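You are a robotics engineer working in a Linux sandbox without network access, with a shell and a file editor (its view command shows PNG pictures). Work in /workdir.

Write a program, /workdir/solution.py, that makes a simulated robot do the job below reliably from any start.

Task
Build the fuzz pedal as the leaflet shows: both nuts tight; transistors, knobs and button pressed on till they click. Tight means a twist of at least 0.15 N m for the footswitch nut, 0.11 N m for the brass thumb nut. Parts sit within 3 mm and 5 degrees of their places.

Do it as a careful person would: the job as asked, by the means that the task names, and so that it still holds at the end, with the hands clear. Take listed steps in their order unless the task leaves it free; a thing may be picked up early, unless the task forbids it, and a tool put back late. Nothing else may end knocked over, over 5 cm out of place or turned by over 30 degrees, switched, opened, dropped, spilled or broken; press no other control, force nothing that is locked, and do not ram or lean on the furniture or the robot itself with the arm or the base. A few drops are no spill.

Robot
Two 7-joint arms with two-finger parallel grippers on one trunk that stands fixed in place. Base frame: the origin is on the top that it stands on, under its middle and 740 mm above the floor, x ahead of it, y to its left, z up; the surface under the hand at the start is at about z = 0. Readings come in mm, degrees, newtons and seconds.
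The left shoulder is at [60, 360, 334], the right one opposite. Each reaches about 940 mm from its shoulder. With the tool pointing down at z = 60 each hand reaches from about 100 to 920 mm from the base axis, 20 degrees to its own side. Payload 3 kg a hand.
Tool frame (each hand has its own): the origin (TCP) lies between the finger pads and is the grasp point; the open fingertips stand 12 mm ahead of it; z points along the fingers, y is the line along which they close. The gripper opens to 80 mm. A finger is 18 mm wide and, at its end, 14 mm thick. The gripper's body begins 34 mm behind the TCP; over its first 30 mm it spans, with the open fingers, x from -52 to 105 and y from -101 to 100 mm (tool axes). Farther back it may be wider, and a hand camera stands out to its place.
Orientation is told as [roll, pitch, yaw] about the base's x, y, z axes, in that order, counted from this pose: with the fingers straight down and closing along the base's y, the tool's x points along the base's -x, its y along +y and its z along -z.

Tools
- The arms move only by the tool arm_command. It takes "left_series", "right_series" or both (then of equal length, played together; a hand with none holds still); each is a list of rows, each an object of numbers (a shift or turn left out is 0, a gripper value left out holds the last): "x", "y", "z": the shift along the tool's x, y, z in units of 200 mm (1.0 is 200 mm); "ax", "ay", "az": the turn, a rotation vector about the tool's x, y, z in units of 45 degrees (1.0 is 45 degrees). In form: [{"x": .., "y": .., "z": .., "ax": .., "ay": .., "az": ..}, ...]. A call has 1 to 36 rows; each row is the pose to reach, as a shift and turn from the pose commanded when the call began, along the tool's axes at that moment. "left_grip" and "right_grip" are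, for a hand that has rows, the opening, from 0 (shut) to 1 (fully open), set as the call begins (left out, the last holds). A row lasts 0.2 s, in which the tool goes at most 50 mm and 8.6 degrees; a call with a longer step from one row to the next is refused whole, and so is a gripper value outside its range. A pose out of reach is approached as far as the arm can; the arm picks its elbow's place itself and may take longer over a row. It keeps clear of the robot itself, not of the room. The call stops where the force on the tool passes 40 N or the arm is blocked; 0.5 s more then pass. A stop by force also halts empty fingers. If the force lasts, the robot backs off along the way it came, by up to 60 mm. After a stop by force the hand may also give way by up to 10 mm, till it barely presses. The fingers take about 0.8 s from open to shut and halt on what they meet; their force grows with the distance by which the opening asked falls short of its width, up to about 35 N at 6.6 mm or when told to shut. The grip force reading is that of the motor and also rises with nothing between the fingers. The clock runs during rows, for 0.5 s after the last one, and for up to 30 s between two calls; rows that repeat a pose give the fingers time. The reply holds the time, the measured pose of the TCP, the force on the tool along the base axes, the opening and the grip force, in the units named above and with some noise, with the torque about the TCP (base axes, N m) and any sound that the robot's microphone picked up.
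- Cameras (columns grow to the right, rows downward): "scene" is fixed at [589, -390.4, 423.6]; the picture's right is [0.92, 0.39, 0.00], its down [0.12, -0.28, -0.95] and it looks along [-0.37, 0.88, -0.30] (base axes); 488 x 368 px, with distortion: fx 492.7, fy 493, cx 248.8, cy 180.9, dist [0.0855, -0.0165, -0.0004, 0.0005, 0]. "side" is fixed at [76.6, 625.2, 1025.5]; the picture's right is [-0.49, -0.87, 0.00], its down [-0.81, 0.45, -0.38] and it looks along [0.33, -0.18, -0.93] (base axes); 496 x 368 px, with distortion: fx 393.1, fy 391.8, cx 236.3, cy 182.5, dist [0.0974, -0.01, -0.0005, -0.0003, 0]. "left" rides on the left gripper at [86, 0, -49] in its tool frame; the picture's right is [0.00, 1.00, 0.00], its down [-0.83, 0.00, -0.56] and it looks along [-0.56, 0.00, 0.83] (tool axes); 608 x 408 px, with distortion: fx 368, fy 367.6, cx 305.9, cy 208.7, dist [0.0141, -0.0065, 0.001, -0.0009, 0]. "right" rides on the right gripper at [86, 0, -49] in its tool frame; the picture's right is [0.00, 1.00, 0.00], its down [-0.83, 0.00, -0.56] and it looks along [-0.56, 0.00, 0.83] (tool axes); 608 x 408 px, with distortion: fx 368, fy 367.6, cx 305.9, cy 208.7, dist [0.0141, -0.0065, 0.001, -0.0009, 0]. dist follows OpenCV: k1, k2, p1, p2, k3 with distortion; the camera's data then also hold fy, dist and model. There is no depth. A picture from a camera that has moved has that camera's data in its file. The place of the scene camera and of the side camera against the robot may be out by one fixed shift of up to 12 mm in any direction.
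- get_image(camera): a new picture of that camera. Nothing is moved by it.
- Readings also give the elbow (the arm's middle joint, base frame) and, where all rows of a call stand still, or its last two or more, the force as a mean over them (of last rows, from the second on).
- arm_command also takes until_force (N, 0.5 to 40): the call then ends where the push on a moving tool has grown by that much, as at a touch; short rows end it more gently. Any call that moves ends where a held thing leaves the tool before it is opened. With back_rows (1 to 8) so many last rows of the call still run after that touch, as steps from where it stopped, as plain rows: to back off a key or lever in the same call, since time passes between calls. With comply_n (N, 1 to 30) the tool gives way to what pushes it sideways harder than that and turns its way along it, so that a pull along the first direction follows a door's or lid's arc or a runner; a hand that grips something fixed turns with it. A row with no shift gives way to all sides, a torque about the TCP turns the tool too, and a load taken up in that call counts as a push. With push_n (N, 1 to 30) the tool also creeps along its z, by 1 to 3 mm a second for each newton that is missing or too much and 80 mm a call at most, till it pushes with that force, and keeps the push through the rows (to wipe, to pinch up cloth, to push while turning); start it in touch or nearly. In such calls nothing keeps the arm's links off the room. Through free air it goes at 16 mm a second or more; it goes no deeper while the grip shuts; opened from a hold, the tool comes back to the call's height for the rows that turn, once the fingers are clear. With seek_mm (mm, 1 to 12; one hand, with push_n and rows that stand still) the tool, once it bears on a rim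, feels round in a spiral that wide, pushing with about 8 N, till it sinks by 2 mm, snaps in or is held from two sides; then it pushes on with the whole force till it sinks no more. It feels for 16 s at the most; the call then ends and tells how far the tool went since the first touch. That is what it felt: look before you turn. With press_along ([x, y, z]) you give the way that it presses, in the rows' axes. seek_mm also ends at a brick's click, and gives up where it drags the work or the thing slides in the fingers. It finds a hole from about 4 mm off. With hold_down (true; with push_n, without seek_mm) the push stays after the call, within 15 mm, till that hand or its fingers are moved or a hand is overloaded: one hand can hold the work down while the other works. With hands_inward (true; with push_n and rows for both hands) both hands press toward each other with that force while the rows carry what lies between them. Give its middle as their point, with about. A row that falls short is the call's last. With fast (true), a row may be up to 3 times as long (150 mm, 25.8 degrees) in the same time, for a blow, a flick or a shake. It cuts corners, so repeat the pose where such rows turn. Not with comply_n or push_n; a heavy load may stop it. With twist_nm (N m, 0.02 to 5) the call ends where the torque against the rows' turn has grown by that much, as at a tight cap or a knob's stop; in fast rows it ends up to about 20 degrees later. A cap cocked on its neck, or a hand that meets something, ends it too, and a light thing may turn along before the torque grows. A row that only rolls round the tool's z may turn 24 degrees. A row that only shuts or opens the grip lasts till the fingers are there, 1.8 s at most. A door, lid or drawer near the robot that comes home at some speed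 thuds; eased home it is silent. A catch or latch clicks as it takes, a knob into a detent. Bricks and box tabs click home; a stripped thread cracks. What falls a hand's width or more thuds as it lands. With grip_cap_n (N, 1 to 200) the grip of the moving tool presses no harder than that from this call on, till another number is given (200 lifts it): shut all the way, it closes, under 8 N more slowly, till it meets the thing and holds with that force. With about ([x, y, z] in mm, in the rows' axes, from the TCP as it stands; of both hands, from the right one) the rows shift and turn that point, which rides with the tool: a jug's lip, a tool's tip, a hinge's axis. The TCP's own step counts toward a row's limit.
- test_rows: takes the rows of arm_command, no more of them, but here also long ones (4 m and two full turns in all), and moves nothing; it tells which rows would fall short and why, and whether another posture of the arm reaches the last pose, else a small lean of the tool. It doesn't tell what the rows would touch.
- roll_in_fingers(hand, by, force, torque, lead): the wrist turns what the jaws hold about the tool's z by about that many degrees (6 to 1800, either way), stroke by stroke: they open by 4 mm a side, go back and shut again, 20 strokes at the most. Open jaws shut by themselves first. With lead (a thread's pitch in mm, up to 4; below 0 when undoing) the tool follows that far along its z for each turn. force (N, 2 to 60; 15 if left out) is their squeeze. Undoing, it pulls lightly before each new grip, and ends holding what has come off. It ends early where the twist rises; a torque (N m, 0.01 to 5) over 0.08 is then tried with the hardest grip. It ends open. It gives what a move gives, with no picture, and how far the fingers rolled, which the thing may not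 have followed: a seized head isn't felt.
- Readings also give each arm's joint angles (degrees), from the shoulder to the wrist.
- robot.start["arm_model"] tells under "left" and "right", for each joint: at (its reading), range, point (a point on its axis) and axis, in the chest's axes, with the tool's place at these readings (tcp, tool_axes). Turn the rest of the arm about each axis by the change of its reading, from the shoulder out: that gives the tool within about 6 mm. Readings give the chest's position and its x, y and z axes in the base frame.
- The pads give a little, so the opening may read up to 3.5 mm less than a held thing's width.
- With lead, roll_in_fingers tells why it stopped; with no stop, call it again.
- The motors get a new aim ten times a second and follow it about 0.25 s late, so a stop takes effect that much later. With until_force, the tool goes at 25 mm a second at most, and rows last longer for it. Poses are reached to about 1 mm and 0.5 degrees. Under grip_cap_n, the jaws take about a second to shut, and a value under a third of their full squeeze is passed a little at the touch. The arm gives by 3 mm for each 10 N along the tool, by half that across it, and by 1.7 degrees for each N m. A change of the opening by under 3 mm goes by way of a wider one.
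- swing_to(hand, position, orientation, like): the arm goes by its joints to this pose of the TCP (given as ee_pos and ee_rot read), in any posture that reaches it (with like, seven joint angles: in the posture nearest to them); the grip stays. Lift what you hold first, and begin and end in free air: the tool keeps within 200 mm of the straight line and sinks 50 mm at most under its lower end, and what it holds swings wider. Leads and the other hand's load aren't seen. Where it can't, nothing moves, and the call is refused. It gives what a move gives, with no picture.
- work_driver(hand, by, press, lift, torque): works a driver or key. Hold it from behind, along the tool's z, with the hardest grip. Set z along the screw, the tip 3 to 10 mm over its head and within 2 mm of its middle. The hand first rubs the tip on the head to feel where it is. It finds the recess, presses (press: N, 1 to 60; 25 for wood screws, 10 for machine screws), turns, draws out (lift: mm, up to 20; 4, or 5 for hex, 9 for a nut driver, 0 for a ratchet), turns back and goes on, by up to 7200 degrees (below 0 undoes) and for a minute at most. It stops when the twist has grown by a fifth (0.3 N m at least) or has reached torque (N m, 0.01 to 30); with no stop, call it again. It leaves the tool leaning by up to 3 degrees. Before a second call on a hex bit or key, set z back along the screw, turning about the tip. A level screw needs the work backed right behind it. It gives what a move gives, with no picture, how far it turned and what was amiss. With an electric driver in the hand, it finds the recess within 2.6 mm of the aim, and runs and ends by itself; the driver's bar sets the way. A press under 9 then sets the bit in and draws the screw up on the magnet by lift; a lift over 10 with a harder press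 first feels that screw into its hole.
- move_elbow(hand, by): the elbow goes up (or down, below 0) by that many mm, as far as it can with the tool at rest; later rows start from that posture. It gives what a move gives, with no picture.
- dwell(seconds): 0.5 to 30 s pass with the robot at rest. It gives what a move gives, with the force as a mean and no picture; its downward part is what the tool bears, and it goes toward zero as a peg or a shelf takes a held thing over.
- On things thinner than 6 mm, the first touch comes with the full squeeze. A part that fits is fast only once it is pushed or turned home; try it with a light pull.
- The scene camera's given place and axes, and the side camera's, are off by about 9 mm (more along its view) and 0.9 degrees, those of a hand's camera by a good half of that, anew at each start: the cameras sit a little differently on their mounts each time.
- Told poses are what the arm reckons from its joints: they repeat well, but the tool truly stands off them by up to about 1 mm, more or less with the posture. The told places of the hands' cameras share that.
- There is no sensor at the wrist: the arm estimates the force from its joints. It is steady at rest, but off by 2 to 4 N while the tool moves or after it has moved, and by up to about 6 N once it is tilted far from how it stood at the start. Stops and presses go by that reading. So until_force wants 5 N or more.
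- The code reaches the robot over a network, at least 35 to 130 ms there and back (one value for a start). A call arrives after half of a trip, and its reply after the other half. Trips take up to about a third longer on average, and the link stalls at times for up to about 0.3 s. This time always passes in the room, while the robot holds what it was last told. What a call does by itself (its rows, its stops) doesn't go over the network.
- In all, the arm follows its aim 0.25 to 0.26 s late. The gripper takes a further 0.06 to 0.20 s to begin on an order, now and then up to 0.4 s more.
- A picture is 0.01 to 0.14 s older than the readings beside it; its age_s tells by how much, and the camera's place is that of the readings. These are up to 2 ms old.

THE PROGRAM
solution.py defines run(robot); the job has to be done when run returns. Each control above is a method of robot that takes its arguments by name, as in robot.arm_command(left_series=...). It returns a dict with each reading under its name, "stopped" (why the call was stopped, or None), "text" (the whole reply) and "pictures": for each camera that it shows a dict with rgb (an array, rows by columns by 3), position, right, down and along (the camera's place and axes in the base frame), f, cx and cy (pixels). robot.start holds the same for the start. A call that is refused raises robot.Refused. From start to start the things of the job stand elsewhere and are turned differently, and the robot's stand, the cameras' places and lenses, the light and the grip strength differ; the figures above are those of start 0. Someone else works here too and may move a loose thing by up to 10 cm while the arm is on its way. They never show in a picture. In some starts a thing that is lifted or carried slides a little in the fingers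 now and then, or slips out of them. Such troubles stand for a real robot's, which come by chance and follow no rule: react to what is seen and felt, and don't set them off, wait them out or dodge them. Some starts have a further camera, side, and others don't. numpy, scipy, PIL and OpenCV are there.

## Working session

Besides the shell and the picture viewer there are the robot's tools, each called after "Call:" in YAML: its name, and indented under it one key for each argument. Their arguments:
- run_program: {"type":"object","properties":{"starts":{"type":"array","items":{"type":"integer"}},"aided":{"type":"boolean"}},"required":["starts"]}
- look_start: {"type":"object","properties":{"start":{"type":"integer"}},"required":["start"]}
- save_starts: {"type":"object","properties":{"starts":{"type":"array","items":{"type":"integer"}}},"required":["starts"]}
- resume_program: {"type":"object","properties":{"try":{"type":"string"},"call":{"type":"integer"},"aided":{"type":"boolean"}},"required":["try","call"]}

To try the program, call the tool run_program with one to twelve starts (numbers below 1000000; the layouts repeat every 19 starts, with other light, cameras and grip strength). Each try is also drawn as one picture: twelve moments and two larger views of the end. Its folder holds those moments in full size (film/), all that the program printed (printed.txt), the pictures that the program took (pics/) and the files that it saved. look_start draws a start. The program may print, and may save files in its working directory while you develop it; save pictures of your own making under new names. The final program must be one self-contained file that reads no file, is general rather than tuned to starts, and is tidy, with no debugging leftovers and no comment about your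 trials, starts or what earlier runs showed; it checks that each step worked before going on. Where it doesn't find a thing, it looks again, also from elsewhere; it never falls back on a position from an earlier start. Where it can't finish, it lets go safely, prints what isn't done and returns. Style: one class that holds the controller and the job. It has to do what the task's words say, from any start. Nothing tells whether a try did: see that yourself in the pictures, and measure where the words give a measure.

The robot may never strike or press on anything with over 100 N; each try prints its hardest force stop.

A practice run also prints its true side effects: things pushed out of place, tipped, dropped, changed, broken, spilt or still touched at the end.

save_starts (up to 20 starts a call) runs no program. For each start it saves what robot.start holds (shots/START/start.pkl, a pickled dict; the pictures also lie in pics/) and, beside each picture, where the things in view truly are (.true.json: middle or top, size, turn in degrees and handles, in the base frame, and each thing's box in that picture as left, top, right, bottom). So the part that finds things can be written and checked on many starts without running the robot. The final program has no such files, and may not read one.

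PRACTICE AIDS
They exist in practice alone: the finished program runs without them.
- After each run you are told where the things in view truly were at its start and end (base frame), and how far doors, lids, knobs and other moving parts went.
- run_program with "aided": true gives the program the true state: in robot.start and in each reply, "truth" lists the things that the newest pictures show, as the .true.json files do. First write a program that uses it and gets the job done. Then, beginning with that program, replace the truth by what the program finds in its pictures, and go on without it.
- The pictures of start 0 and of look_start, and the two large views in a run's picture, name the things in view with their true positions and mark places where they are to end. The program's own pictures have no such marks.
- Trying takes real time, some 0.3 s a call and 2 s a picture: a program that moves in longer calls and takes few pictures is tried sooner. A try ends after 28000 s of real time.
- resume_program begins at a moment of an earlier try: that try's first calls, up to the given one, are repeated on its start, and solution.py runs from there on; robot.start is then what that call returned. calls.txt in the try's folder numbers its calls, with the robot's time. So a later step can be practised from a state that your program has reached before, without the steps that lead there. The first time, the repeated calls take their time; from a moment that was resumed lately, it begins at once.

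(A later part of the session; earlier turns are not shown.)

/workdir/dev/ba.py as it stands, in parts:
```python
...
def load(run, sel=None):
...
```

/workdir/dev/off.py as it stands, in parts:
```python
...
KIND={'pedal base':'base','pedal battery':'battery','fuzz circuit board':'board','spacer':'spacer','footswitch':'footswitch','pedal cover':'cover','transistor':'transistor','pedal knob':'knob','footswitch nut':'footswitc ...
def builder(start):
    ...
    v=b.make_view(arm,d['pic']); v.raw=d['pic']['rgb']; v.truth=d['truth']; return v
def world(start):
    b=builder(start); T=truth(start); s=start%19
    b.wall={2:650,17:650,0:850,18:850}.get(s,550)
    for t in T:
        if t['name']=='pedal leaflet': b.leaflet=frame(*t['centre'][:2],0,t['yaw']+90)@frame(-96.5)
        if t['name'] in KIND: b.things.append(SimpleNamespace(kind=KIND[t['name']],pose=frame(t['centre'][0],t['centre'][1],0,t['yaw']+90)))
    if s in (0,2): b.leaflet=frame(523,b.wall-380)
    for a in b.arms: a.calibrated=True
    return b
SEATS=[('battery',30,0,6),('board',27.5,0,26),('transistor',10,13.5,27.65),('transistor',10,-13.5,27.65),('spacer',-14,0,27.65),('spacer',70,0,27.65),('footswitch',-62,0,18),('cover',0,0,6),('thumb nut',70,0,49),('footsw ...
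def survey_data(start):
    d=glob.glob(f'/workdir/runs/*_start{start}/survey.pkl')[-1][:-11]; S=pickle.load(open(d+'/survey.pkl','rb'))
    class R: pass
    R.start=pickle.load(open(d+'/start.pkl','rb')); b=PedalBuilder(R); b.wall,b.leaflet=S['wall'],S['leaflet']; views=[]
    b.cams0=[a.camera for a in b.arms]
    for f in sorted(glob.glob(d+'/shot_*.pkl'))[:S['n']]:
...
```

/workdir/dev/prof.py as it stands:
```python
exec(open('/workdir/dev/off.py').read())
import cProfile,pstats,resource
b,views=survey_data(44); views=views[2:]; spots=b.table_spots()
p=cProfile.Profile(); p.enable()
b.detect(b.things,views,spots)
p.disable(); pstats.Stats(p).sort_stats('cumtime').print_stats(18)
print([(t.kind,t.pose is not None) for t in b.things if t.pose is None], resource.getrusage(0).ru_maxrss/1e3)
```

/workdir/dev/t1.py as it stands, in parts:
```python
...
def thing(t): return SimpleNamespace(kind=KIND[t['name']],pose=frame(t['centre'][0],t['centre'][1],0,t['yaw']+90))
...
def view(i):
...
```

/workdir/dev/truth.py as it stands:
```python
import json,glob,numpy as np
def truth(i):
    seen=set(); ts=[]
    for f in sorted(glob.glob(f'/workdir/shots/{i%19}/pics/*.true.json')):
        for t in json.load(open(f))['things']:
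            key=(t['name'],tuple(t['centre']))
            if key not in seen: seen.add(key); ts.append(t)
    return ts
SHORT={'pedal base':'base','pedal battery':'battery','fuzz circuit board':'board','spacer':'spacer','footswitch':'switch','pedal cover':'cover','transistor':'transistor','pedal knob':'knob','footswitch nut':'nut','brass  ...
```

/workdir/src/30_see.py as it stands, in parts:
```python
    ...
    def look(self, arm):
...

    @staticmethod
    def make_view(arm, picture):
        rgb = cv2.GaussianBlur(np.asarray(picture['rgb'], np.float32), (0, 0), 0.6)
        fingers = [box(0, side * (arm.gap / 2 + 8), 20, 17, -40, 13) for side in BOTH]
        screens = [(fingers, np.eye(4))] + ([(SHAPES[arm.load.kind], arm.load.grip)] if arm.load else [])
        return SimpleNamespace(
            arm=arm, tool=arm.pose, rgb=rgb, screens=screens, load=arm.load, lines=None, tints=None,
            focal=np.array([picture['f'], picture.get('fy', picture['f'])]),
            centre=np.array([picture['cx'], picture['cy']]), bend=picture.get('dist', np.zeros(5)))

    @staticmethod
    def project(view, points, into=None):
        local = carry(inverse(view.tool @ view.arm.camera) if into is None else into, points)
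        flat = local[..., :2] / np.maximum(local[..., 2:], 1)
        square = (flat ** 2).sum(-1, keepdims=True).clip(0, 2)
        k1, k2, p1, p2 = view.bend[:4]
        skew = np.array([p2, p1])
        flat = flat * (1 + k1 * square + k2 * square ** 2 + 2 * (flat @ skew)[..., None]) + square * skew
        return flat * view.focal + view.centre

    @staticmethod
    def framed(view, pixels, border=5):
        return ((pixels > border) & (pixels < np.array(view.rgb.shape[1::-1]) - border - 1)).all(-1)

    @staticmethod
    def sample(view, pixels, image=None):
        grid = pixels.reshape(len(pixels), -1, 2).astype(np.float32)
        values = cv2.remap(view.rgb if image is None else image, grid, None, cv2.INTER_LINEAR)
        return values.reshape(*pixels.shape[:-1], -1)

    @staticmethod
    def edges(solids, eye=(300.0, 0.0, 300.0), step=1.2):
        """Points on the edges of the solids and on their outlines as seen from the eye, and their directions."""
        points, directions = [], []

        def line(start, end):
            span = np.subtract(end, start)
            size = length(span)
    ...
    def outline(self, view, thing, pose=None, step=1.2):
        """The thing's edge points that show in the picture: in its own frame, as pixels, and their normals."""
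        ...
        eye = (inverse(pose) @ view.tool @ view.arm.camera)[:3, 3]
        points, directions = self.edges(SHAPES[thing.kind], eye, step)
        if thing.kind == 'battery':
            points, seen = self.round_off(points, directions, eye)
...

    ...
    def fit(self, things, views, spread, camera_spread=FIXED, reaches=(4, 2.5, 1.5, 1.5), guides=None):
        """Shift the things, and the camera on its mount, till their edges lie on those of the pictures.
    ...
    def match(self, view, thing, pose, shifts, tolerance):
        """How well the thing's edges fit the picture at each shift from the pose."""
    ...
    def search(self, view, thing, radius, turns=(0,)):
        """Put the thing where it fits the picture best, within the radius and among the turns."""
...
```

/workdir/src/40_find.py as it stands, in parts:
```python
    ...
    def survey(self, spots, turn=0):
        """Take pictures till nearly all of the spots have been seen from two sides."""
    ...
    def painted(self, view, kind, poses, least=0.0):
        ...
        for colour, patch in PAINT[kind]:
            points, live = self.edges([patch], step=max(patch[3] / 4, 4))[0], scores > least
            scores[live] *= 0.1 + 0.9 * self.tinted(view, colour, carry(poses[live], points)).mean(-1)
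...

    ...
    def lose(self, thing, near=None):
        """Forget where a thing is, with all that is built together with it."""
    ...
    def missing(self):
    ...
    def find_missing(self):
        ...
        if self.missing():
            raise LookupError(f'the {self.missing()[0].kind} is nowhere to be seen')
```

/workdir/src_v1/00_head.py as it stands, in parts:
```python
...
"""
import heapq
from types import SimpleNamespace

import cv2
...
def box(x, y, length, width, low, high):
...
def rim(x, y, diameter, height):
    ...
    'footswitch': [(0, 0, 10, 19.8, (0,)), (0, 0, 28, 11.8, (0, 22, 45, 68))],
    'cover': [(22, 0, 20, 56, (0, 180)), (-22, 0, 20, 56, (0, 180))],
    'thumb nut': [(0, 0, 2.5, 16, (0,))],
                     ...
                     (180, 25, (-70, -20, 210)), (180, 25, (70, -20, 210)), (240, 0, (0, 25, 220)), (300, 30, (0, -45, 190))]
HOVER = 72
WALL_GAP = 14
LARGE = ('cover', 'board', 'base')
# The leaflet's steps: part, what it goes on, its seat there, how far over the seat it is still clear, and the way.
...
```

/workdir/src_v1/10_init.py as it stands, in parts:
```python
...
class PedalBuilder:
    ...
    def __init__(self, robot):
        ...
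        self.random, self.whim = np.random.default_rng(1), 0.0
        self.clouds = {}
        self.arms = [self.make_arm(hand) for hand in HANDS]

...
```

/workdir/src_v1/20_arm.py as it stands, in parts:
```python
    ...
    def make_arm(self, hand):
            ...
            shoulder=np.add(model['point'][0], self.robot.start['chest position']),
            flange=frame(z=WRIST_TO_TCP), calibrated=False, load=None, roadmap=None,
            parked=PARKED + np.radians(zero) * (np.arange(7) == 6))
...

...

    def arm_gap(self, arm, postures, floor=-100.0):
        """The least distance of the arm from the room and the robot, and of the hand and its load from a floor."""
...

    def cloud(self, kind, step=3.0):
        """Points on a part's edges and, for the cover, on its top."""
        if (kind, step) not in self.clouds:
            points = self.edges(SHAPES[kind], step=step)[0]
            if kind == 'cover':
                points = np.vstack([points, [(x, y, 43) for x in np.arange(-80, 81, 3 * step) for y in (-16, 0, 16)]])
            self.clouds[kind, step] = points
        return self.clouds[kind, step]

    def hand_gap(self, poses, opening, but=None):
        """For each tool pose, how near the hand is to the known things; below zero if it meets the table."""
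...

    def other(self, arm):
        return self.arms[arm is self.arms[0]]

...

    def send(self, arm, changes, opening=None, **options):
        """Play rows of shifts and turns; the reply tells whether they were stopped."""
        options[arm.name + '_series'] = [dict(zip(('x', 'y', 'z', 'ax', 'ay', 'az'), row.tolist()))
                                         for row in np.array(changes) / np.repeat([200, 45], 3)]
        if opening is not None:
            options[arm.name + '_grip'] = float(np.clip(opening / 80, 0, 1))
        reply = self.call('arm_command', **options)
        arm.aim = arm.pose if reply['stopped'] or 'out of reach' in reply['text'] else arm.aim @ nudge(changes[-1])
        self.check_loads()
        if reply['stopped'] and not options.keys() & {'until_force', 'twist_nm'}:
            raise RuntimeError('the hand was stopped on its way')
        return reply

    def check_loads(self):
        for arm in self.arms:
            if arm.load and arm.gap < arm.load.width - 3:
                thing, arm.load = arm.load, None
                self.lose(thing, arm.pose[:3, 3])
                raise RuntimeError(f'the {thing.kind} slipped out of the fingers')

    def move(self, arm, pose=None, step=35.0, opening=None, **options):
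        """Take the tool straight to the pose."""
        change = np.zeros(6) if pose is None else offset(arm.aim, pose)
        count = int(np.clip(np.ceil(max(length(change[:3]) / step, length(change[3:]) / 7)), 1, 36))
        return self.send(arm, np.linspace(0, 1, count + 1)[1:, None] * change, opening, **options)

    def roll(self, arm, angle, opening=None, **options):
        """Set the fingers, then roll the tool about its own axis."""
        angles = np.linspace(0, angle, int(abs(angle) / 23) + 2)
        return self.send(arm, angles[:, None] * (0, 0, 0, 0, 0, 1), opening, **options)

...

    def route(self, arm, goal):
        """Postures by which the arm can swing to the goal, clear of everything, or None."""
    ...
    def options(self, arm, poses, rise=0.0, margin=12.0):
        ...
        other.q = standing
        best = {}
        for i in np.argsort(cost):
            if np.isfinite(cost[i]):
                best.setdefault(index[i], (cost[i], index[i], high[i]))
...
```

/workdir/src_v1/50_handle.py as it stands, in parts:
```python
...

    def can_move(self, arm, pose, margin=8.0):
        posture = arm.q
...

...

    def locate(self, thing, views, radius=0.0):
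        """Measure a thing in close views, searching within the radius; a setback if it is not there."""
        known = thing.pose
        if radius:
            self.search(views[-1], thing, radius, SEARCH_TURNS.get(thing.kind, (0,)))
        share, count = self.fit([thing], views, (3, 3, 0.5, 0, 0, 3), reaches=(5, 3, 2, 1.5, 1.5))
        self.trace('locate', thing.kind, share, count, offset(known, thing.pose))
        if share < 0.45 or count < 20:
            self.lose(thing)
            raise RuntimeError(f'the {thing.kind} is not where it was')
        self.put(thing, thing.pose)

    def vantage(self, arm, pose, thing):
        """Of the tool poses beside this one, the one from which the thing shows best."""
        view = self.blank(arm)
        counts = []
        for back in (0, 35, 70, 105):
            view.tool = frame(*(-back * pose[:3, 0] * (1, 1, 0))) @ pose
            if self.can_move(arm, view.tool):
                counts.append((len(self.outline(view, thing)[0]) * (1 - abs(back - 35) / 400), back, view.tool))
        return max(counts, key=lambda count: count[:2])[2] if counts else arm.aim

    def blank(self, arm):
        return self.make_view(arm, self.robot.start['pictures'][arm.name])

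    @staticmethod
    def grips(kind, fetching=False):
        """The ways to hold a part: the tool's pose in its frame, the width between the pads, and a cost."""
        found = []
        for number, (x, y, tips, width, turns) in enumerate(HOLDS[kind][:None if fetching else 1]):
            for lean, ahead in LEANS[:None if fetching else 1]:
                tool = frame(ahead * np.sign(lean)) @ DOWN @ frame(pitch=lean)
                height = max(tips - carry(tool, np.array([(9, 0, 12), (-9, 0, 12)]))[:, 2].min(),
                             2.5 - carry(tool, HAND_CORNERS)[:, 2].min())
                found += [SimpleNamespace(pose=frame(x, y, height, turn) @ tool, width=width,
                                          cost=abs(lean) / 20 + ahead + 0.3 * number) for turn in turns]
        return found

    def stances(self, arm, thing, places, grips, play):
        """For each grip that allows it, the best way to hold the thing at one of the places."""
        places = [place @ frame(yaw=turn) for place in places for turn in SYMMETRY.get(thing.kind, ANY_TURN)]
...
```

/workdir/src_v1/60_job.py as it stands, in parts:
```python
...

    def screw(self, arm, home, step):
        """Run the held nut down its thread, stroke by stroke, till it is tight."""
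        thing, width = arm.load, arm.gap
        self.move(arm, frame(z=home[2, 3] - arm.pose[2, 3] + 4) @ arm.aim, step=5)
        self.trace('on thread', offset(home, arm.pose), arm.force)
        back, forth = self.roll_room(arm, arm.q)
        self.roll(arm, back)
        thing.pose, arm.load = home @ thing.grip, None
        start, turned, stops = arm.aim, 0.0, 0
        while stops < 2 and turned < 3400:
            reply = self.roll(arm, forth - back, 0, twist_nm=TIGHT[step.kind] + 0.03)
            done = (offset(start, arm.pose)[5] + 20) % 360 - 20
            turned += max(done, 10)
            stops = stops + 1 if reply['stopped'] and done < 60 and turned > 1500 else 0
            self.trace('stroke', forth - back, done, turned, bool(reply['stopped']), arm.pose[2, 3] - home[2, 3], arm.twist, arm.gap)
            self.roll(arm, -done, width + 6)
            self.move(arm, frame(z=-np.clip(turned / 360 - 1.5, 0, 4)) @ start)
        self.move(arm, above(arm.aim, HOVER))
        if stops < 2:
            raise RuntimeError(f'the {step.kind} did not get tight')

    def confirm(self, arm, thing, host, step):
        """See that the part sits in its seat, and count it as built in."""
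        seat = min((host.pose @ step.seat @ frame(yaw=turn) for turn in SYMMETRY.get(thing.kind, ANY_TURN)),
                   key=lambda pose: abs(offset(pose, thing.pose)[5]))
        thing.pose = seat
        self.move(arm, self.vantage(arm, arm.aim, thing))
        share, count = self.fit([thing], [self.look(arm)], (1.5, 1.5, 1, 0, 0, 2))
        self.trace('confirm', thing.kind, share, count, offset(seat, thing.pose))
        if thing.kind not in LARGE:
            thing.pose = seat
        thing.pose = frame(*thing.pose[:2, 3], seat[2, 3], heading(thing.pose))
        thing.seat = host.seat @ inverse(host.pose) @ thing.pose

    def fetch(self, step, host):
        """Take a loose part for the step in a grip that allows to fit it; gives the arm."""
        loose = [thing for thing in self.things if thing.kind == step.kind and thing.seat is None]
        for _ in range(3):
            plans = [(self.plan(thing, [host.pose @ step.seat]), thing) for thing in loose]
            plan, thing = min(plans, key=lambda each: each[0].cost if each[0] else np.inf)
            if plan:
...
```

```bash
cd /workdir; cat > dev/ed.py <<'E'
def sub(f,a,b,n=1):
    f={'H':'00_head','I':'10_init','A':'20_arm','S':'30_see','F':'40_find','G':'50_handle','J':'60_job'}.get(f,f); f=f if '/' in f else f'/workdir/src/{f}.py'
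    s=open(f).read(); assert s.count(a)>=1,(f,a); open(f,'w').write(s.replace(a,b) if n==0 else s.replace(a,b,n))
def between(f,a,b,new):
    f={'H':'00_head','I':'10_init','A':'20_arm','S':'30_see','F':'40_find','G':'50_handle','J':'60_job'}.get(f,f); f=f if '/' in f else f'/workdir/src/{f}.py'
    s=open(f).read(); i=s.index(a); j=s.index(b,i) if b else len(s); open(f,'w').write(s[:i]+new+s[j:])
E
python3 - <<'E'
exec(open('/workdir/dev/ed.py').read())
between('S',"    @staticmethod\n    def project","    @staticmethod\n    def sample",'''    @staticmethod
    def project(view, points, into=None):
        local = carry(inverse(view.tool @ view.arm.camera) if into is None else into, points)
        depth = np.maximum(local[..., 2], 1)
        x, y = local[..., 0] / depth, local[..., 1] / depth
        square = np.minimum(x * x + y * y, 2)
        k1, k2, p1, p2 = view.bend[:4]
        scale = 1 + square * (k1 + k2 * square) + 2 * (p2 * x + p1 * y)
        return np.stack([(x * scale + p2 * square) * view.focal[0] + view.centre[0],
                         (y * scale + p1 * square) * view.focal[1] + view.centre[1]], -1)

    @staticmethod
    def framed(view, pixels, border=5):
        height, width = np.array(view.rgb.shape[:2]) - 1
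        return (np.abs(pixels[..., 0] - width / 2) < width / 2 - border) & (np.abs(pixels[..., 1] - height / 2) < height / 2 - border)

''')
between('S',"    @staticmethod\n    def edges","    @staticmethod\n    def hidden",'''    @staticmethod
    def stroke(start, end, step):
        """Points along a straight edge, each with its direction."""
        span = np.subtract(end, start)
        size = length(span)
        count = int(np.ceil(size / step / (1 + size / 80)))
        return np.r_[start, span / max(size, 1e-6)] + np.r_[span, 0, 0, 0] * ((np.arange(count) + 0.5) / max(count, 1))[:, None]

    def edges(self, solids, step):
        """Points on the edges of the solids, each with its direction."""
        key, found = (*solids, step), []
        if key not in self.known_edges:
            for form, x, y, a, b, low, high in solids:
                if form == 'box':
                    ring = [(x - a, y - b), (x + a, y - b), (x + a, y + b), (x - a, y + b)]
                    for corner, before in zip(ring, ring[-1:] + ring):
                        found.append(self.stroke((*corner, low), (*corner, high), step))
                        found += [self.stroke((*corner, z), (*before, z), step) for z in {low, high}]
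                else:
                    turn = np.linspace(0, 2 * np.pi, max(12, int(2 * np.pi * a / step)), endpoint=False)
                    c, s = np.cos(turn), np.sin(turn)
                    found += [np.c_[x + r * c, y + r * s, z + 0 * c, -s, c, 0 * c] for z, r in {(low, a), (high, b)}]
            self.known_edges[key] = np.vstack(found)
        return self.known_edges[key]

    def flanks(self, solids, eye, step):
        """Points on the sides of the cylinders as they are seen from the eye, each with its direction."""
        found = [np.zeros((0, 6))]
        for _, x, y, a, b, low, high in (each for each in solids if each[0] == 'cylinder'):
            toward = np.arctan2(eye[1] - y, eye[0] - x)
            aside = np.arccos(a / max(a, np.hypot(eye[0] - x, eye[1] - y)))
            for angle in (toward - aside, toward + aside):
                c, s = np.cos(angle), np.sin(angle)
                found.append(self.stroke((x + a * c, y + a * s, low), (x + b * c, y + b * s, high), step))
        return np.vstack(found)

''')
sub('S',"        points, directions = self.edges(SHAPES[thing.kind], eye, step)\n",
"        points, directions = np.hsplit(np.vstack([self.edges(SHAPES[thing.kind], step), self.flanks(SHAPES[thing.kind], eye, step)]), 2)\n")
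between('A',"    def cloud(self","    def hand_gap",'''    def cloud(self, kind, step=3.0):
        """Points on a part's edges and sides and, for the cover, on its top."""
        solids = SHAPES[kind] + [rim(x, y, 2 * a, z) for form, x, y, a, _, low, high in SHAPES[kind] if form == 'cylinder'
                                 for z in np.arange(low + 2 * step, high, 2 * step)]
        if kind == 'cover':
            solids.append(box(0, 0, 140, 20, 43, 43))
        return self.edges(solids, step)[:, :3]

''')
sub('F',"self.edges([patch], step=max(patch[3] / 4, 4))[0]","self.edges([patch], max(patch[3] / 4, 4))[:, :3]")
sub('I',"self.clouds = {}","self.known_edges = {}")
E
python3 dev/prof.py 2>&1 | cut -c1-150 | tail -26 | head -16; python3 dev/prof.py | tail -1
```

```text
   Ordered by: cumulative time
   List reduced from 227 to 18 due to restriction <18>

   ncalls  tottime  percall  cumtime  percall filename:lineno(function)
        1    0.009    0.009   21.184   21.184 <string>:977(detect)
      109    0.041    0.000   12.594    0.116 <string>:943(judge)
      156    0.401    0.003    8.322    0.053 <string>:926(proposals)
     2768    0.270    0.000    6.924    0.003 <string>:661(outline)
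     2370    0.941    0.000    6.323    0.003 <string>:912(tinted)
      612    0.256    0.000    5.926    0.010 <string>:918(painted)
      456    0.523    0.001    5.752    0.013 <string>:688(fit)
      456    0.068    0.000    5.709    0.013 <string>:756(search)
    13971    2.469    0.000    5.421    0.000 <string>:558(project)
     1400    0.324    0.000    5.338    0.004 <string>:744(match)
     9277    1.835    0.000    3.724    0.000 <string>:616(hidden)
[] 329.088
```

```bash
cd /workdir; python3 - <<'E'
exec(open('/workdir/dev/ed.py').read())
# ---- arm
sub('A',"calibrated=False, load=None, roadmap=None,","calibrated=False, load=None, roadmap=None, refused=[],")
between('A',"    def arm_gap(self","    def cloud(self",'''    def arm_gap(self, arm, postures, floor=-100.0, beside=None):
        """The least distance of the arm from the room and the robot, and of the hand and its load from a floor.

        The other arm is taken as parked, unless its posture is given.
        """
        postures = np.atleast_2d(postures)
        balls, radius = self.balls(arm, postures), BALLS[:, 4]
        other, limb = self.other(arm), (BALLS[:, 0] > 0) & (BALLS[:, 0] < 7)
        gap = (np.minimum(self.room_gap(balls[:, limb]), balls[:, limb, 2] - 45) - radius[limb]).min(1)
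        folded = np.degrees(postures[:, 3] - 0.3 * postures[:, 4]) + 179
        gap = np.min([gap, self.wall - 60 - balls[:, 0, 1], 12 + 6 * folded], 0)
        for mine, theirs, sizes in ((OUTER_BALLS, balls[:, INNER_BALLS], radius[INNER_BALLS] + 8),
                                    (slice(4, None), self.balls(other, other.parked if beside is None else beside), radius + 5)):
            own = balls[:, mine]
            square = (own ** 2).sum(2)[:, :, None] + (theirs ** 2).sum(2)[:, None] - 2 * own @ theirs.transpose(0, 2, 1)
            gap = np.minimum(gap, (np.sqrt(square.clip(0)) - radius[mine, None] - sizes).min((1, 2)))
        return np.minimum(gap, self.tool_gap(self.links(arm, postures)[:, 7], arm.load, floor))

''')
between('A',"    def hand_gap(self","    def other(self",'''    def hand_gap(self, poses, opening, things):
        """For each tool pose, how near the hand is to the things; below zero if it meets the table."""
        poses, half = np.asarray(poses), opening / 2
        corners = np.vstack([HAND_CORNERS] + [(x, side * (half + 14), 12) for x in (-9, 9) for side in BOTH])
        gaps = np.where(carry(poses, corners)[..., 2].min(1) > 1, 100.0, -1.0)
        for thing in things:
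            near = (length(thing.pose[:3, 3] - poses[:, :3, 3]) < 230) & (gaps > 0)
            points = carry(thing.pose, self.cloud(thing.kind))
            x, y, z = np.moveaxis((points - poses[near, None, :3, 3]) @ poses[near, :3, :3], -1, 0)
            y = np.abs(y)
            parts = [solid(np.abs(x) - 9, np.abs(y - half - 7) - 7, z - 12), solid(np.abs(x) - 32, y - 102, z + 34),
                     solid(np.abs(x) - 11, np.abs(y - half - 15) - 11, z + 10), solid(np.abs(x - 26) - 78, y - 22, z + 46)]
            gaps[near] = np.minimum(gaps[near], np.min(parts, (0, 2)))
        return gaps

''')
between('A',"    def send(self","    def roll(self",'''    def send(self, arm, changes, opening=None, **options):
        """Play rows of shifts and turns; the reply tells whether they were stopped."""
        options[arm.name + '_series'] = [dict(zip(('x', 'y', 'z', 'ax', 'ay', 'az'), row.tolist()))
                                         for row in np.array(changes) / np.repeat([200, 45], 3)]
        if opening is not None:
            options[arm.name + '_grip'] = float(np.clip(opening / 80, 0, 1))
        reply = self.call('arm_command', **options)
        arm.aim = arm.pose if reply['stopped'] or 'out of reach' in reply['text'] else arm.aim @ nudge(changes[-1])
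        self.check_load(arm, reply)
        if reply['stopped'] and not options.keys() & {'until_force', 'twist_nm'}:
            raise RuntimeError('the hand was stopped on its way')
        return reply

    def check_load(self, arm, reply):
        if arm.load and (arm.gap < arm.load.width - 3 or 'left the tool' in str(reply['stopped'])):
            thing, arm.load = arm.load, None
            self.lose(thing, arm.pose[:3, 3])
            raise RuntimeError(f'the {thing.kind} slipped out of the fingers')

    def move(self, arm, *poses, step=35.0, opening=None, **options):
        """Take the tool straight to one pose after the other."""
        rows = [np.zeros(6)]
        for pose in poses:
            leg = offset(arm.aim, pose) - rows[-1]
            count = int(np.clip(np.ceil(max(length(leg[:3]) / step, length(leg[3:]) / 7)), 1, 36 // len(poses)))
            rows += list(rows[-1] + np.linspace(0, 1, count + 1)[1:, None] * leg)
        return self.send(arm, rows[1:] or rows, opening, **options)

''')
between('A',"    def route(self",None,'''    def allowed(self, arm, postures):
        """Which postures are not like one to which the robot refused to swing."""
        return np.all([np.abs(postures - old).max(1) > 0.35 for old in arm.refused] + [np.ones(len(postures))], 0)

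    def route(self, arm, goal):
        """Postures by which the arm can swing to the goal, clear of everything, or None."""
        def gaps(postures):
            return self.arm_gap(arm, postures, TRAVEL_FLOOR - 20, self.other(arm).q)

        ends = np.array([arm.q, goal])
        margin = min(20.0, gaps(ends).min() - 2)
        if arm.roadmap is None:
            random = np.random.default_rng(0)
            side = np.sign(arm.shoulder[1])
            poses = [frame(x, y * side, z, yaw) @ DOWN for x, y, z, yaw in
                     random.uniform([150, -100, 200, -180], [560, 480, 620, 180], (400, 4))]
            arm.roadmap = random.permutation(self.postures(arm, poses, 25)[0])[:900]
        tools = self.links(arm, ends)[:, 7]
        nodes = [arm.parked[None], arm.roadmap]
        for shift in ((0, 0, 30), (0, 0, 60), (0, 0, 130), (60, 0, 100), (-50, 0, 100), (60, -60, 100), (60, 60, 100)):
            lifted, reached = self.follow(arm, ends, frame(*shift) @ tools)
            nodes.append(lifted[reached])
        nodes = np.vstack(nodes)
        nodes = np.vstack([ends, nodes[(gaps(nodes) > 25) & self.allowed(arm, nodes)]])
        weights = np.array([1.5, 1.5, 1.5, 1.2, 1, 1, 0.5])
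        remaining = length((nodes - goal) * weights)
        tolls = 0.3 + bool(arm.load) * (self.links(arm, nodes)[:, 7, 2, 3] - tools[:, 2, 3].max()).clip(0) / 100
        queue, parents = [(0.0, 0.0, 0, 0)], {}
        for _ in range(4000):
            if not queue:
                break
            _, cost, node, parent = heapq.heappop(queue)
            if node in parents:
                continue
            count = int(np.abs(nodes[node] - nodes[parent]).max() / 0.05) + 2
            leg = np.linspace(nodes[parent], nodes[node], count)
            near = np.minimum(length(leg - ends[0]), length(leg - ends[1]))
            if node and (gaps(leg) < np.minimum(20, margin + 30 * near)).any():
                continue
            parents[node] = parent
            if node == 1:
                path = [1]
                while path[0]:
                    path.insert(0, parents[path[0]])
                return nodes[path]
            costs = cost + length((nodes - nodes[node]) * weights) + tolls
            for after in np.r_[1, np.argsort(costs + remaining)[:30], np.argsort(costs)[:30]]:
                heapq.heappush(queue, (costs[after] + 1.5 * remaining[after], costs[after], after, node))
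        return None

    def swing(self, arm, start, end):
        """Swing along one leg of a route; False if the arm did not get to its end."""
        track = self.links(arm, np.linspace(start, end, 9))[:, 7]
        bow = track[:, :3, 3] - np.linspace(track[0, :3, 3], track[-1, :3, 3], 9)
        if length(bow).max() > 120 or track[:, 2, 3].min() < track[[0, -1], 2, 3].min() - 30:
            return self.swing(arm, start, (start + end) / 2) and self.swing(arm, (start + end) / 2, end)
        angles = Rotation.from_matrix((track[-1] @ DOWN)[:3, :3]).as_euler('xyz', degrees=True)
        try:
            reply = self.call('swing_to', hand=arm.name, position=track[-1, :3, 3].tolist(),
                              orientation=angles.tolist(), like=((np.degrees(end) - arm.zero) * arm.sign).tolist())
        except self.robot.Refused as refusal:
            self.trace('swing refused', refusal, arm, np.degrees(arm.q).round(1).tolist(), np.degrees(end).round(1).tolist())
            return False
        there = not reply['stopped'] and length(offset(arm.pose, track[-1])[:3]) < 8
        self.trace('swing', arm, end, there)
        arm.aim = track[-1] if there else arm.pose
        self.check_load(arm, reply)
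        return there

    def travel(self, arm, goal):
        """Park the other arm and swing to a posture; False if there is no way."""
        other = self.other(arm)
        if goal is not arm.parked and np.abs(other.q - other.parked).max() > 0.3 and not self.travel(other, other.parked):
            return False
        for _ in range(3):
            if np.abs(arm.q - goal).max() < 0.01:
                return True
            path = self.route(arm, goal)
            if path is None:
                break
            missed = next((end for start, end in zip(path, path[1:]) if not self.swing(arm, start, end)), None)
            if missed is None:
                return True
            if (missed == goal).all():
                break
            arm.refused.append(missed)
        arm.refused.append(goal)
        return False

    def options(self, arm, poses, rise=0.0, margin=12.0, start=None):
        """The best posture for each tool pose that the arm can take and also reach from `rise` above it.

        Gives (cost, index of the pose, posture above it), cheapest first. Postures like `start` are cheaper.
        """
        poses = np.reshape(poses, (-1, 4, 4))
        free = np.flatnonzero(self.tool_gap(poses) > margin) if len(poses) else []
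        if not len(free):
            return []
        low, index = self.postures(arm, poses[free], 5 if len(free) < 40 else 10)
        if not len(low):
            return []
        index = free[index]
        slack = np.minimum(low - arm.low, arm.high - low)
        cost = (np.clip(0.45 - slack, 0, None) ** 2).sum(1) * 25 + 0.25 * (low[:, [2, 4]] ** 2).sum(1)
        cost += 8 * np.clip(low[:, 3] + 0.8, 0, None) + self.whim * self.random.random(len(poses))[index]
        cost += 0.12 * length(low - arm.q) if start is None else 0.6 * length((low - start) * (1, 1, 1, 1, 1, 1, 0.3))
        gap = np.concatenate([self.arm_gap(arm, low[first:first + 500]) for first in range(0, len(low), 500)])
        cost += (np.clip(45 - gap, 0, None) / 20) ** 2
        order = np.lexsort((cost, index))
        order = order[gap[order] > margin]
        order = order[np.arange(len(order)) - np.searchsorted(index[order], index[order]) < 8]
        high, index, cost = low[order], index[order], cost[order]
        for share in (0.5, 1) if rise and len(order) else ():
            high, reached = self.follow(arm, high, above(poses[index], rise * share))
            cost = np.where(reached & (self.arm_gap(arm, high) > margin), cost, np.inf)
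        best = {}
        for i in np.argsort(np.where(self.allowed(arm, high), cost, np.inf))[:(np.isfinite(cost) & self.allowed(arm, high)).sum()]:
            best.setdefault(index[i], (cost[i], index[i], high[i]))
        return list(best.values())
''')
sub('A',"""        best = {}
        for i in np.argsort(np.where(self.allowed(arm, high), cost, np.inf))[:(np.isfinite(cost) & self.allowed(arm, high)).sum()]:
            best.setdefault(index[i], (cost[i], index[i], high[i]))""","""        best, usable = {}, np.flatnonzero(np.isfinite(cost) & self.allowed(arm, high))
        for i in usable[np.argsort(cost[usable])]:
            best.setdefault(index[i], (cost[i], index[i], high[i]))""")
sub('A',"    def allowed(self, arm, postures):","    @staticmethod\n    def allowed(arm, postures):")

# ---- handling
between('G',"    def locate(self",None,'''    def locate(self, thing, views, radius=0.0):
        """Measure a thing in close views, searching within the radius; a setback if it is not there."""
        if thing.seat is not None:
            thing.pose = frame(z=thing.seat[2, 3] - thing.pose[2, 3]) @ thing.pose
        known = thing.pose
        if radius:
            self.search(views[-1], thing, radius, SEARCH_TURNS.get(thing.kind, (0,)))
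        share, count = self.fit([thing], views, self.sliding(thing, 3, 0.5, 3), reaches=(5, 3, 2, 1.5, 1.5))
        self.trace('locate', thing.kind, share, count, offset(known, thing.pose))
        if share < 0.45 or count < 20:
            self.lose(thing)
            raise RuntimeError(f'the {thing.kind} is not where it was')
        self.put(thing, thing.pose)

    @staticmethod
    def sliding(thing, across, up, turn):
        """The spread, along and about its own axes, of a thing that can only slide and turn on the table."""
        upright = np.abs(thing.pose[2, :3])
        return np.r_[across + (up - across) * upright, turn * upright]

    def vantage(self, arm, posture, thing):
        """Of the postures beside this one, the one from which the thing shows best, with no load hanging over it."""
        tool, view = self.links(arm, posture)[0, 7], self.blank(arm)
        shifts = np.array([(-back, aside, 0) for back in (0, 35, 70, 105) for aside in (0, -55, 55, -110, 110)])
        poses = np.array([frame(*carry(frame(yaw=heading(tool)), shift)) @ tool for shift in shifts])
        postures, reached = self.follow(arm, np.tile(posture, (len(poses), 1)), poses)
        merits = reached * (self.arm_gap(arm, postures) > 15) * (1 - length(shifts * (1, 1.5, 0) + (35, 0, 0)) / 400)
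        for number in np.flatnonzero(merits):
            view.tool = poses[number]
            over = arm.load and (np.abs((inverse(thing.pose) @ view.tool)[:2, 3]) < np.add(SHAPES[thing.kind][0][3:5], 12)).all()
            merits[number] *= len(self.outline(view, thing, step=3)[0]) * (0.6 if over else 1)
        return postures[merits.argmax()] if merits.any() else posture

    def blank(self, arm):
        return self.make_view(arm, self.robot.start['pictures'][arm.name])

    @staticmethod
    def grips(kind, fetching=False):
        """The ways to hold a part: the tool's pose in its frame, the width between the pads, and a cost."""
        found = []
        for number, (x, y, tips, width, turns) in enumerate(HOLDS[kind][:None if fetching else 1]):
            for lean, ahead in LEANS[:None if fetching else 1]:
                tool = frame(ahead * np.sign(lean)) @ DOWN @ frame(pitch=lean)
                height = max(tips - carry(tool, np.array([(9, 0, 12), (-9, 0, 12)]))[:, 2].min(),
                             2.5 - carry(tool, HAND_CORNERS)[:, 2].min())
                found += [SimpleNamespace(pose=frame(x, y, height, turn) @ tool, width=width,
                                          cost=abs(lean) / 20 + ahead + 0.3 * number) for turn in turns]
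        return found

    def holds(self, kind, places, grips, play, things):
        """The ways, clear of the things, to hold a part at one of the places with one of the grips."""
        places = np.array([place @ frame(yaw=turn) for place in places for turn in SYMMETRY.get(kind, ANY_TURN)])
        found = []
        for grip in grips:
            tools = places @ grip.pose
            gaps = np.min([self.hand_gap(above(tools, rise), grip.width + play, things)
                           for rise in ((0, 10, 25) if tools[:, 2, 2].max() > -0.99 else (0,))], 0)
            found += [SimpleNamespace(grip=grip, place=place, tool=tool, cost=grip.cost + 6 / (gap + 1))
                      for place, tool, gap in zip(places, tools, gaps) if gap > 0.7]
        return found

    def stances(self, arm, holds, start=None):
        """The holds that the arm can take, each with the posture over it, cheapest first."""
        found = [SimpleNamespace(**{**vars(holds[i]), 'cost': holds[i].cost + cost, 'posture': posture})
                 for cost, i, posture in self.options(arm, [hold.tool for hold in holds], HOVER, start=start)]
        return sorted(found, key=lambda stance: stance.cost)

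    def plan(self, thing, places, fetching=False):
        """The cheapest way to take the thing and to put it at one of the places with the same grip."""
        holds, plans = self.holds(thing.kind, [thing.pose], self.grips(thing.kind, fetching), 10, self.known(thing)), []
        for arm in self.arms if places else ():
            takes = {}
            for take in self.stances(arm, holds):
                takes.setdefault(id(take.grip), take)
            idle = np.abs(arm.q - arm.parked).max() < 0.3
            for take in list(takes.values())[:4]:
                for put in self.stances(arm, self.holds(thing.kind, places, [take.grip], 5, self.known(thing)), take.posture)[:1]:
                    cost = take.cost + put.cost + 1.5 * idle + 3 * (not arm.calibrated)
                    plans.append(SimpleNamespace(cost=cost, thing=thing, arm=arm, take=take, put=put))
        return min(plans, key=lambda plan: plan.cost, default=None)

    def reach(self, arm, posture):
        if not self.travel(arm, posture):
            raise RuntimeError('the arm found no way')

    def check_grip(self, arm, view):
        """See whether the held part has slid in the fingers, and note where it is now."""
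        thing = arm.load
        thing.pose = view.tool @ thing.grip
        before = self.fit([thing], [view], (0.2, 0.2, 0.2, 0, 0, 0), reaches=(2, 1.5))[0]
        shifts = np.array([(x, 0, z) for x in np.arange(-3, 3.1, 0.5) for z in np.arange(-1, 10, 0.5)]) @ view.tool[:3, :3].T
        thing.pose = view.tool @ thing.grip
        thing.pose = frame(*shifts[(self.match(view, thing, thing.pose, shifts, 0) - 0.01 * length(shifts)).argmax()]) @ thing.pose
        pinch = np.abs(thing.grip[1, :3])
        share, count = self.fit([thing], [view], np.r_[1 - 0.8 * pinch, 3 * pinch])
        self.trace('grip', thing.kind, before, share, count, offset(thing.grip, inverse(view.tool) @ thing.pose))
        if share > max(before + 0.2, 0.5) and count > 20:
            self.trace('SLID')
            thing.grip = inverse(view.tool) @ thing.pose

    def pick(self, plan):
        """Look at the thing from close by, take it and lift it."""
        thing, arm, grip, width = plan.thing, plan.arm, plan.take.grip.pose, plan.take.grip.width
        self.trace('pick', thing.kind, arm.name, plan.cost, offset(np.eye(4), grip))
        if not arm.calibrated:
            self.calibrate(arm)
        self.put(thing, plan.take.place)
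        self.reach(arm, self.vantage(arm, plan.take.posture, thing))
        views = [self.look(arm)]
        self.locate(thing, views, 12)
        if self.hand_gap([thing.pose @ grip], width + 10, self.known(thing))[0] < 0.2:
            raise RuntimeError(f'there is no room for this grip on the {thing.kind}')
        clear = carry(thing.pose, self.cloud(thing.kind))[:, 2].max() + 20 - (thing.pose @ grip)[2, 3]
        self.move(arm, above(thing.pose @ grip, HOVER), above(thing.pose @ grip, clear), opening=width + 10)
        self.locate(thing, views + [self.look(arm)])
        self.move(arm, above(thing.pose @ grip, clear - 2), thing.pose @ grip, until_force=10)
        if length(offset(thing.pose @ grip, arm.pose)[:3]) > 2.5:
            raise RuntimeError(f'the fingers met something on the way to the {thing.kind}')
        self.move(arm, opening=0)
        self.trace('gripped', offset(thing.pose @ grip, arm.pose), arm.gap, arm.force)
        if not width - 3.5 < arm.gap < width + 1.5:
            self.move(arm, opening=width + 10)
            self.lose(thing)
            raise RuntimeError(f'the fingers did not close on the {thing.kind}')
        thing.grip, thing.width, thing.origin, arm.load = inverse(arm.pose) @ thing.pose, arm.gap, thing.pose, thing
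        share, count = self.fit([thing], [self.look(arm)], self.sliding(thing, 1.5, 0, 2))
        self.trace('in hand', share, count, offset(thing.origin, thing.pose))
        thing.grip = inverse(arm.pose) @ thing.pose
        self.move(arm, above(arm.aim, HOVER))

    def placings(self, arm, places):
        """The stances in which the arm can put its load at one of the places."""
        grip = SimpleNamespace(pose=inverse(arm.load.grip), width=arm.gap, cost=0)
        return self.stances(arm, self.holds(arm.load.kind, places, [grip], 5, self.known()), arm.q)

    def release(self, arm):
        thing, arm.load = arm.load, None
        self.put(thing, arm.pose @ thing.grip)
        self.move(arm, opening=arm.gap + 5)
        self.move(arm, above(arm.aim, HOVER))

    def set_down(self, arm, places):
        """Put the load on the table, at the handiest of the places where nothing is in its way."""
        thing, tried = arm.load, []
        for stance in self.placings(arm, places):
            if len(tried) == 3 or any(length(stance.place[:3, 3] - old) < 10 for old in tried):
                continue
            tried.append(stance.place[:3, 3])
            if not self.travel(arm, stance.posture):
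                continue
            self.check_grip(arm, self.look(arm))
            home = stance.place @ inverse(thing.grip)
            self.move(arm, above(home, HOVER), above(home, 10), frame(z=-3) @ home, until_force=7)
            if arm.pose[2, 3] - home[2, 3] < 4:
                self.release(arm)
                return self.put(thing, stance.place)
            self.move(arm, above(home, HOVER))
        raise RuntimeError(f'the {thing.kind} could not be put down')

    def free_places(self, thing, near, apart=0.0, yaw=0.0):
        """Handy places with room for the thing and the fingers; first those so far from a point, and so turned."""
        floor = np.ones((500, 500), np.uint8)
        for other in self.known(thing):
            cells = carry(other.pose, self.cloud(other.kind, 8))[:, :2] / 3 + 150
            cv2.fillConvexPoly(floor, cv2.convexHull(cells.astype(np.int32)), 0)
        floor = 3 * cv2.distanceTransform(floor, cv2.DIST_L2, 5)
        spots = np.array([(x, y) for x in range(170, 470, 15) for y in np.arange(self.wall - 640, self.wall - 110, 15)])
        turns = range(-180, 180, 30) if len(SYMMETRY.get(thing.kind, ())) == 1 else (0,)
        places = np.tile([frame(yaw=yaw + turn) for turn in turns], (len(spots), 1, 1))
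        places[:, :2, 3] = np.repeat(spots, len(turns), 0)
        a, b = SHAPES[thing.kind][0][3:5]
        sole = [(x, y, 90) for x in np.linspace(-a, a, int(a / 6) + 2) for y in np.linspace(-b, b, int(b / 6) + 2)]
        columns, rows, _ = np.moveaxis(carry(places, np.array(sole)) / 3 + 150, -1, 0).astype(int)
        room = floor[rows, columns].min(1)
        cramped = (130 - self.room_gap(carry(places, np.array([(-a, 0, 90), (a, 0, 90)]))).min(1)).clip(0)
        merit = np.minimum(room, 40) - 0.5 * cramped - 0.1 * np.abs(length(places[:, :2, 3] - near[:2]) - apart)
        merit = np.where(room > 14, merit - 0.05 * np.abs(np.tile(turns, len(spots))), -np.inf)
        found = []
        while len(found) < 10 and np.isfinite(merit.max()):
            found.append(places[merit.argmax()])
            merit[length(carry(places, np.array([(a, 0, 0)]))[:, 0] - carry(found[-1], np.array([a, 0, 0]))) < 50] = -np.inf
        return found

    def shift(self, thing, places, suits=lambda place: True):
        """Move a loose thing to one of the first places that suit; False if there is no way to."""
        places = list(islice(filter(suits, places), 3))
        plan = self.plan(thing, places, True)
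        if plan:
            self.pick(plan)
            self.set_down(plan.arm, [plan.put.place])
        return bool(plan)

    def make_room(self, thing):
        """Move away a loose neighbour that keeps the hand from the thing; False if none can be moved."""
        def takes(things):
            holds = self.holds(thing.kind, [thing.pose], self.grips(thing.kind, True), 10, things)
            return any(self.stances(arm, holds) for arm in self.arms)

        loose = [other for other in self.known(thing) if other.kind in HOLDS and other.seat is None]
        loose.sort(key=lambda other: length(carry(other.pose, self.cloud(other.kind, 8)) - thing.pose[:3, 3]).min())
        fixed = [other for other in self.known(thing) if all(other is not each for each in loose)]
        if not takes(fixed):
            return False
        for other in loose[::-1]:
            if takes(fixed + [other]):
                fixed.append(other)
        blockers = [other for other in loose if all(other is not each for each in fixed)]
        return any(self.shift(other, self.free_places(other, thing.pose[:3, 3], 280)) for other in blockers)

    def roll_room(self, arm, posture, pose):
        """How far the tool can roll back and forth at a pose near a posture, in degrees."""
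        room = []
        for way in (-10, 10):
            turned, now = 0, posture
            while True:
                now, reached = self.follow(arm, now, pose @ frame(yaw=turned + way))
                if not reached[0] or abs(now[0, 6]) > 2.6 or self.arm_gap(arm, now)[0] < 12 or abs(turned) == 140:
                    break
                turned += way
            room.append(turned)
        return room
''')
between('J',"    def screw(self",None,'''    def screw(self, arm, home, step):
        """Run the nut down its thread, stroke by stroke, till three strokes in a row meet the twist of a tight nut."""
        width = HOLDS[step.kind][0][3]
        self.move(arm, frame(z=home[2, 3] - arm.pose[2, 3] + 4) @ arm.aim, step=5, until_force=20)
        self.trace('on thread', offset(home, arm.pose), arm.force)
        if arm.pose[2, 3] - home[2, 3] > 7:
            raise RuntimeError(f'the {step.kind} did not meet its thread')
        back, forth = self.roll_room(arm, arm.q, home)
        self.roll(arm, back)
        if arm.load:
            host = self.host(step)
            arm.load.seat, arm.load.pose, arm.load = host.seat @ step.seat, host.pose @ step.seat, None
        start, turned, stops = frame(z=home[2, 3] - arm.aim[2, 3] + 0.5) @ arm.aim, 0.0, 0
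        while stops < 3:
            if turned > 3400:
                raise RuntimeError(f'the {step.kind} did not get tight')
            reply = self.roll(arm, forth - back, 0, twist_nm=TIGHT[step.kind] + 0.04)
            done, held = (offset(start, arm.pose)[5] + 40) % 360 - 40, abs(arm.gap - width + 1) < 2.5
            self.trace('stroke', forth - back, done, turned, bool(reply['stopped']), arm.pose[2, 3] - home[2, 3], arm.twist, arm.gap)
            self.roll(arm, -done, width + 6)
            if not held:
                raise RuntimeError(f'the fingers did not close on the {step.kind}')
            self.move(arm, start)
            turned += max(done, 40)
            stops = stops + 1 if reply['stopped'] and done < 60 else 0
        self.move(arm, above(arm.aim, HOVER))

    def approach(self, arm, step):
        """Bring the hand just over the step's seat; gives the tool pose with the part home."""
        host, grip = self.host(step), self.grips(step.kind)[0]
        seats = [host.pose @ step.seat]
        stances = self.placings(arm, seats) if arm.load else self.stances(arm, self.holds(step.kind, seats, [grip], 6, [host]))
        if not stances:
            raise RuntimeError(f'the hand cannot get at the seat of the {step.kind}')
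        if step.way == 'screw':
            stances = sorted(stances[:8], key=lambda each: each.cost - np.ptp(self.roll_room(arm, each.posture, each.tool)) / 40)
        seat = inverse(host.pose) @ stances[0].place

        def home():
            return host.pose @ seat @ (inverse(arm.load.grip) if arm.load else grip.pose)

        self.reach(arm, self.vantage(arm, stances[0].posture, host))
        views = [self.look(arm)]
        self.locate(host, views, 12)
        if arm.load:
            self.check_grip(arm, views[-1])
        self.move(arm, frame(z=HOVER) @ home(), frame(z=step.entry + 6) @ home(), opening=None if arm.load else grip.width + 6)
        views.append(self.look(arm))
        self.locate(host, views)
        if arm.load:
            self.check_grip(arm, views[-1])
        self.settle(arm, frame(z=step.entry + 3) @ home())
        self.trace('over', offset(home(), arm.pose))
        return home()

    def confirm(self, arm, thing, step):
        """See that the part sits in its seat, and count it as built in."""
        host, known = self.host(step), thing.pose
        seat = min((step.seat @ frame(yaw=turn) for turn in SYMMETRY.get(thing.kind, ANY_TURN)),
                   key=lambda pose: abs(offset(host.pose @ pose, known)[5]))
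        thing.pose = host.pose @ seat
        self.move(arm, self.links(arm, self.vantage(arm, arm.q, thing))[0, 7])
        view = self.look(arm)
        if step.way == 'screw':
            self.locate(host, [view], 6)
            thing.pose = frame(z=1.5) @ host.pose @ seat
        spread = (0.3, 0.3, 4, 0, 0, 0) if step.way == 'screw' else (1.5, 1.5, 1, 0, 0, 2)
        share, count = self.fit([thing], [view], spread, reaches=(6, 4, 2.5, 1.5))
        error = offset(host.pose @ seat, thing.pose)
        self.trace('confirm', thing.kind, share, count, error)
        if step.way == 'screw' and (share < 0.3 or error[2] > 1.5):
            thing.pose = host.pose @ seat
            raise RuntimeError(f'the {step.kind} is not all the way down')
        if share < 0.3 or length(error[:3]) > 3:
            self.lose(thing)
            raise RuntimeError(f'the {step.kind} is not in its seat')
        thing.seat = host.seat @ seat @ nudge(error * (1, 1, 0, 0, 0, 1) * (thing.kind in LARGE))
        self.put(host, host.pose)

    def host(self, step):
        return next(thing for thing in self.things if thing.kind == step.host)

    def workable(self, place):
        """Whether the arms can do all the steps with ease on a base at this place."""
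        if not self.fittings:
            built = [SimpleNamespace(kind='base', pose=np.eye(4))]
            for step in STEPS:
                seat = next(thing.pose for thing in built if thing.kind == step.host) @ step.seat
                self.fittings.append([hold.tool for hold in self.holds(step.kind, [seat], self.grips(step.kind), 5, built)])
                built.append(SimpleNamespace(kind=step.kind, pose=seat))
        return all(any(sum(cost < 5 + self.whim for cost, _, _ in self.options(arm, place @ np.array(tools), HOVER, 20))
                       >= (10 if step.way == 'screw' else 1) for arm in self.arms) for step, tools in zip(STEPS, self.fittings))

    def lay_out(self):
        """Move the bare base to a handier place if it stands where the arms cannot work on it."""
        base = self.things[0]
        for _ in range(3):
            if self.workable(base.pose):
                return
            places = self.free_places(base, base.pose[:3, 3], yaw=heading(base.pose))
            if not self.shift(base, places, self.workable) and not self.make_room(base):
                return

    def fetch(self, step):
        """Take a loose part for the step in a grip that allows to fit it; gives the arm."""
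        loose = [thing for thing in self.things if thing.kind == step.kind and thing.seat is None]
        seat = self.host(step).pose @ step.seat

        def suits(place):
            known, thing.pose = thing.pose, place
            plan, thing.pose = self.plan(thing, [seat]), known
            return plan

        for _ in range(6):
            plans = [plan for plan in (self.plan(thing, [seat]) for thing in loose) if plan]
            if plans:
                plan = min(plans, key=lambda plan: plan.cost)
                self.pick(plan)
                return plan.arm
            for thing in loose:
                if self.shift(thing, self.free_places(thing, seat[:3, 3], yaw=heading(seat)), suits) or self.make_room(thing):
                    break
            else:
                break
        raise RuntimeError(f'the {step.kind} is out of reach')

    def do_step(self, step):
        self.find_missing()
        if step is STEPS[0]:
            self.lay_out()
        thing = next(thing for thing in self.things if thing.kind == step.kind)
        if step.way == 'screw' and thing.seat is not None:
            arm = min(self.arms, key=lambda arm: np.abs(arm.q - arm.parked).max() < 0.3)
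        else:
            arm = self.fetch(step)
            thing = arm.load
        getattr(self, step.way)(arm, self.approach(arm, step), step)
        self.confirm(arm, thing, step)

    def recover(self):
        """Draw the hands up out of the work and put back what they hold."""
        for arm in self.arms:
            if arm.pose[2, 3] < 130:
                self.move(arm, above(arm.aim, 135 - arm.pose[2, 3]))
            if arm.load:
                thing, origin = arm.load, arm.load.origin
                thing.origin = None
                self.set_down(arm, self.free_places(thing, arm.pose[:3, 3]) if origin is None else [origin])

    def persist(self, action, *arguments):
        """Do something, starting afresh after each setback; gives the last setback if it never worked."""
        for attempt in range(ATTEMPTS):
            self.whim = min(attempt, 3)
            try:
                if attempt:
                    self.recover()
                action(*arguments)
                return None
            except (RuntimeError, self.robot.Refused) as setback:
                self.trace('SETBACK', setback)
                reason = setback
        return reason

    def park(self):
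        for arm in sorted(self.arms, key=lambda arm: arm.pose[2, 3]):
            self.reach(arm, arm.parked)

    def build(self):
        todo = list(STEPS)
        trouble = self.persist(self.find_all)
        while todo and not trouble:
            self.trace('==== STEP', todo[0].kind)
            for arm in self.arms:
                arm.refused.clear()
            trouble = self.persist(self.do_step, todo[0])
            if not trouble:
                todo.pop(0)
        if trouble:
            print(f'Not done: {", ".join(step.kind for step in todo)} ({trouble}).')
            self.persist(self.recover)
        self.persist(self.park)


''')
sub('H',"import heapq\n","import heapq\nfrom itertools import islice\n")
sub('H',"HOVER = 72\n","HOVER = 72\nATTEMPTS = 7\n")
sub('H',"'cover': [(22, 0, 20, 56, (0, 180)), (-22, 0, 20, 56, (0, 180))],","'cover': [(x, 0, 20, 56, (0, 180)) for x in (22, -22, 48, -48, 72, -72)],")
sub('I',"self.known_edges = {}","self.known_edges, self.fittings = {}, []")
sub('F',"raise LookupError(f'the {self.missing()[0].kind} is nowhere","raise RuntimeError(f'the {self.missing()[0].kind} is nowhere")
between('G',"    def can_move(self","    @staticmethod\n    def aimed","")
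E
cat > dev/t5.py <<'E'
exec(open('/workdir/dev/off.py').read())
class Mock(PedalBuilder):
    def trace(self,*w):
        if w[0]=='SETBACK': self.out.append(f'\n   SETBACK {w[1]}\n  ')
    def travel(self,arm,goal):
        o=self.other(arm); o.q=o.parked
        p=self.route(arm,goal)
        if p is None: self.out.append('NOWAY'); arm.refused.append(goal); return False
        if arm.load:
            tr=self.links(arm,np.vstack([np.linspace(a,b,12) for a,b in zip(p,p[1:])]))[:,7]
            tilt=np.degrees(np.arccos((tr@arm.load.grip)[:,2,2].min())); z=(tr@arm.load.grip)[:,2,3].max()
            if tilt>15 or z>200: self.out.append(f'(tilt{tilt:.0f} z{z:.0f})')
        arm.q=goal; arm.pose=arm.aim=self.links(arm,goal)[0,7]; return True
    def pick(self,plan):
        t,arm=plan.thing,plan.arm; self.put(t,plan.take.place); self.reach(arm,self.vantage(arm,plan.take.posture,t)); arm.q=plan.take.posture
        t.grip=inverse(plan.take.grip.pose); t.origin=t.pose; arm.load=t; arm.gap=t.width=plan.take.grip.width; self.last=plan
    def set_down(self,arm,places):
        s=self.placings(arm,places)
        if not s: raise RuntimeError('no placing')
        self.reach(arm,s[0].posture); t,arm.load=arm.load,None; g=self.last.take.grip.pose
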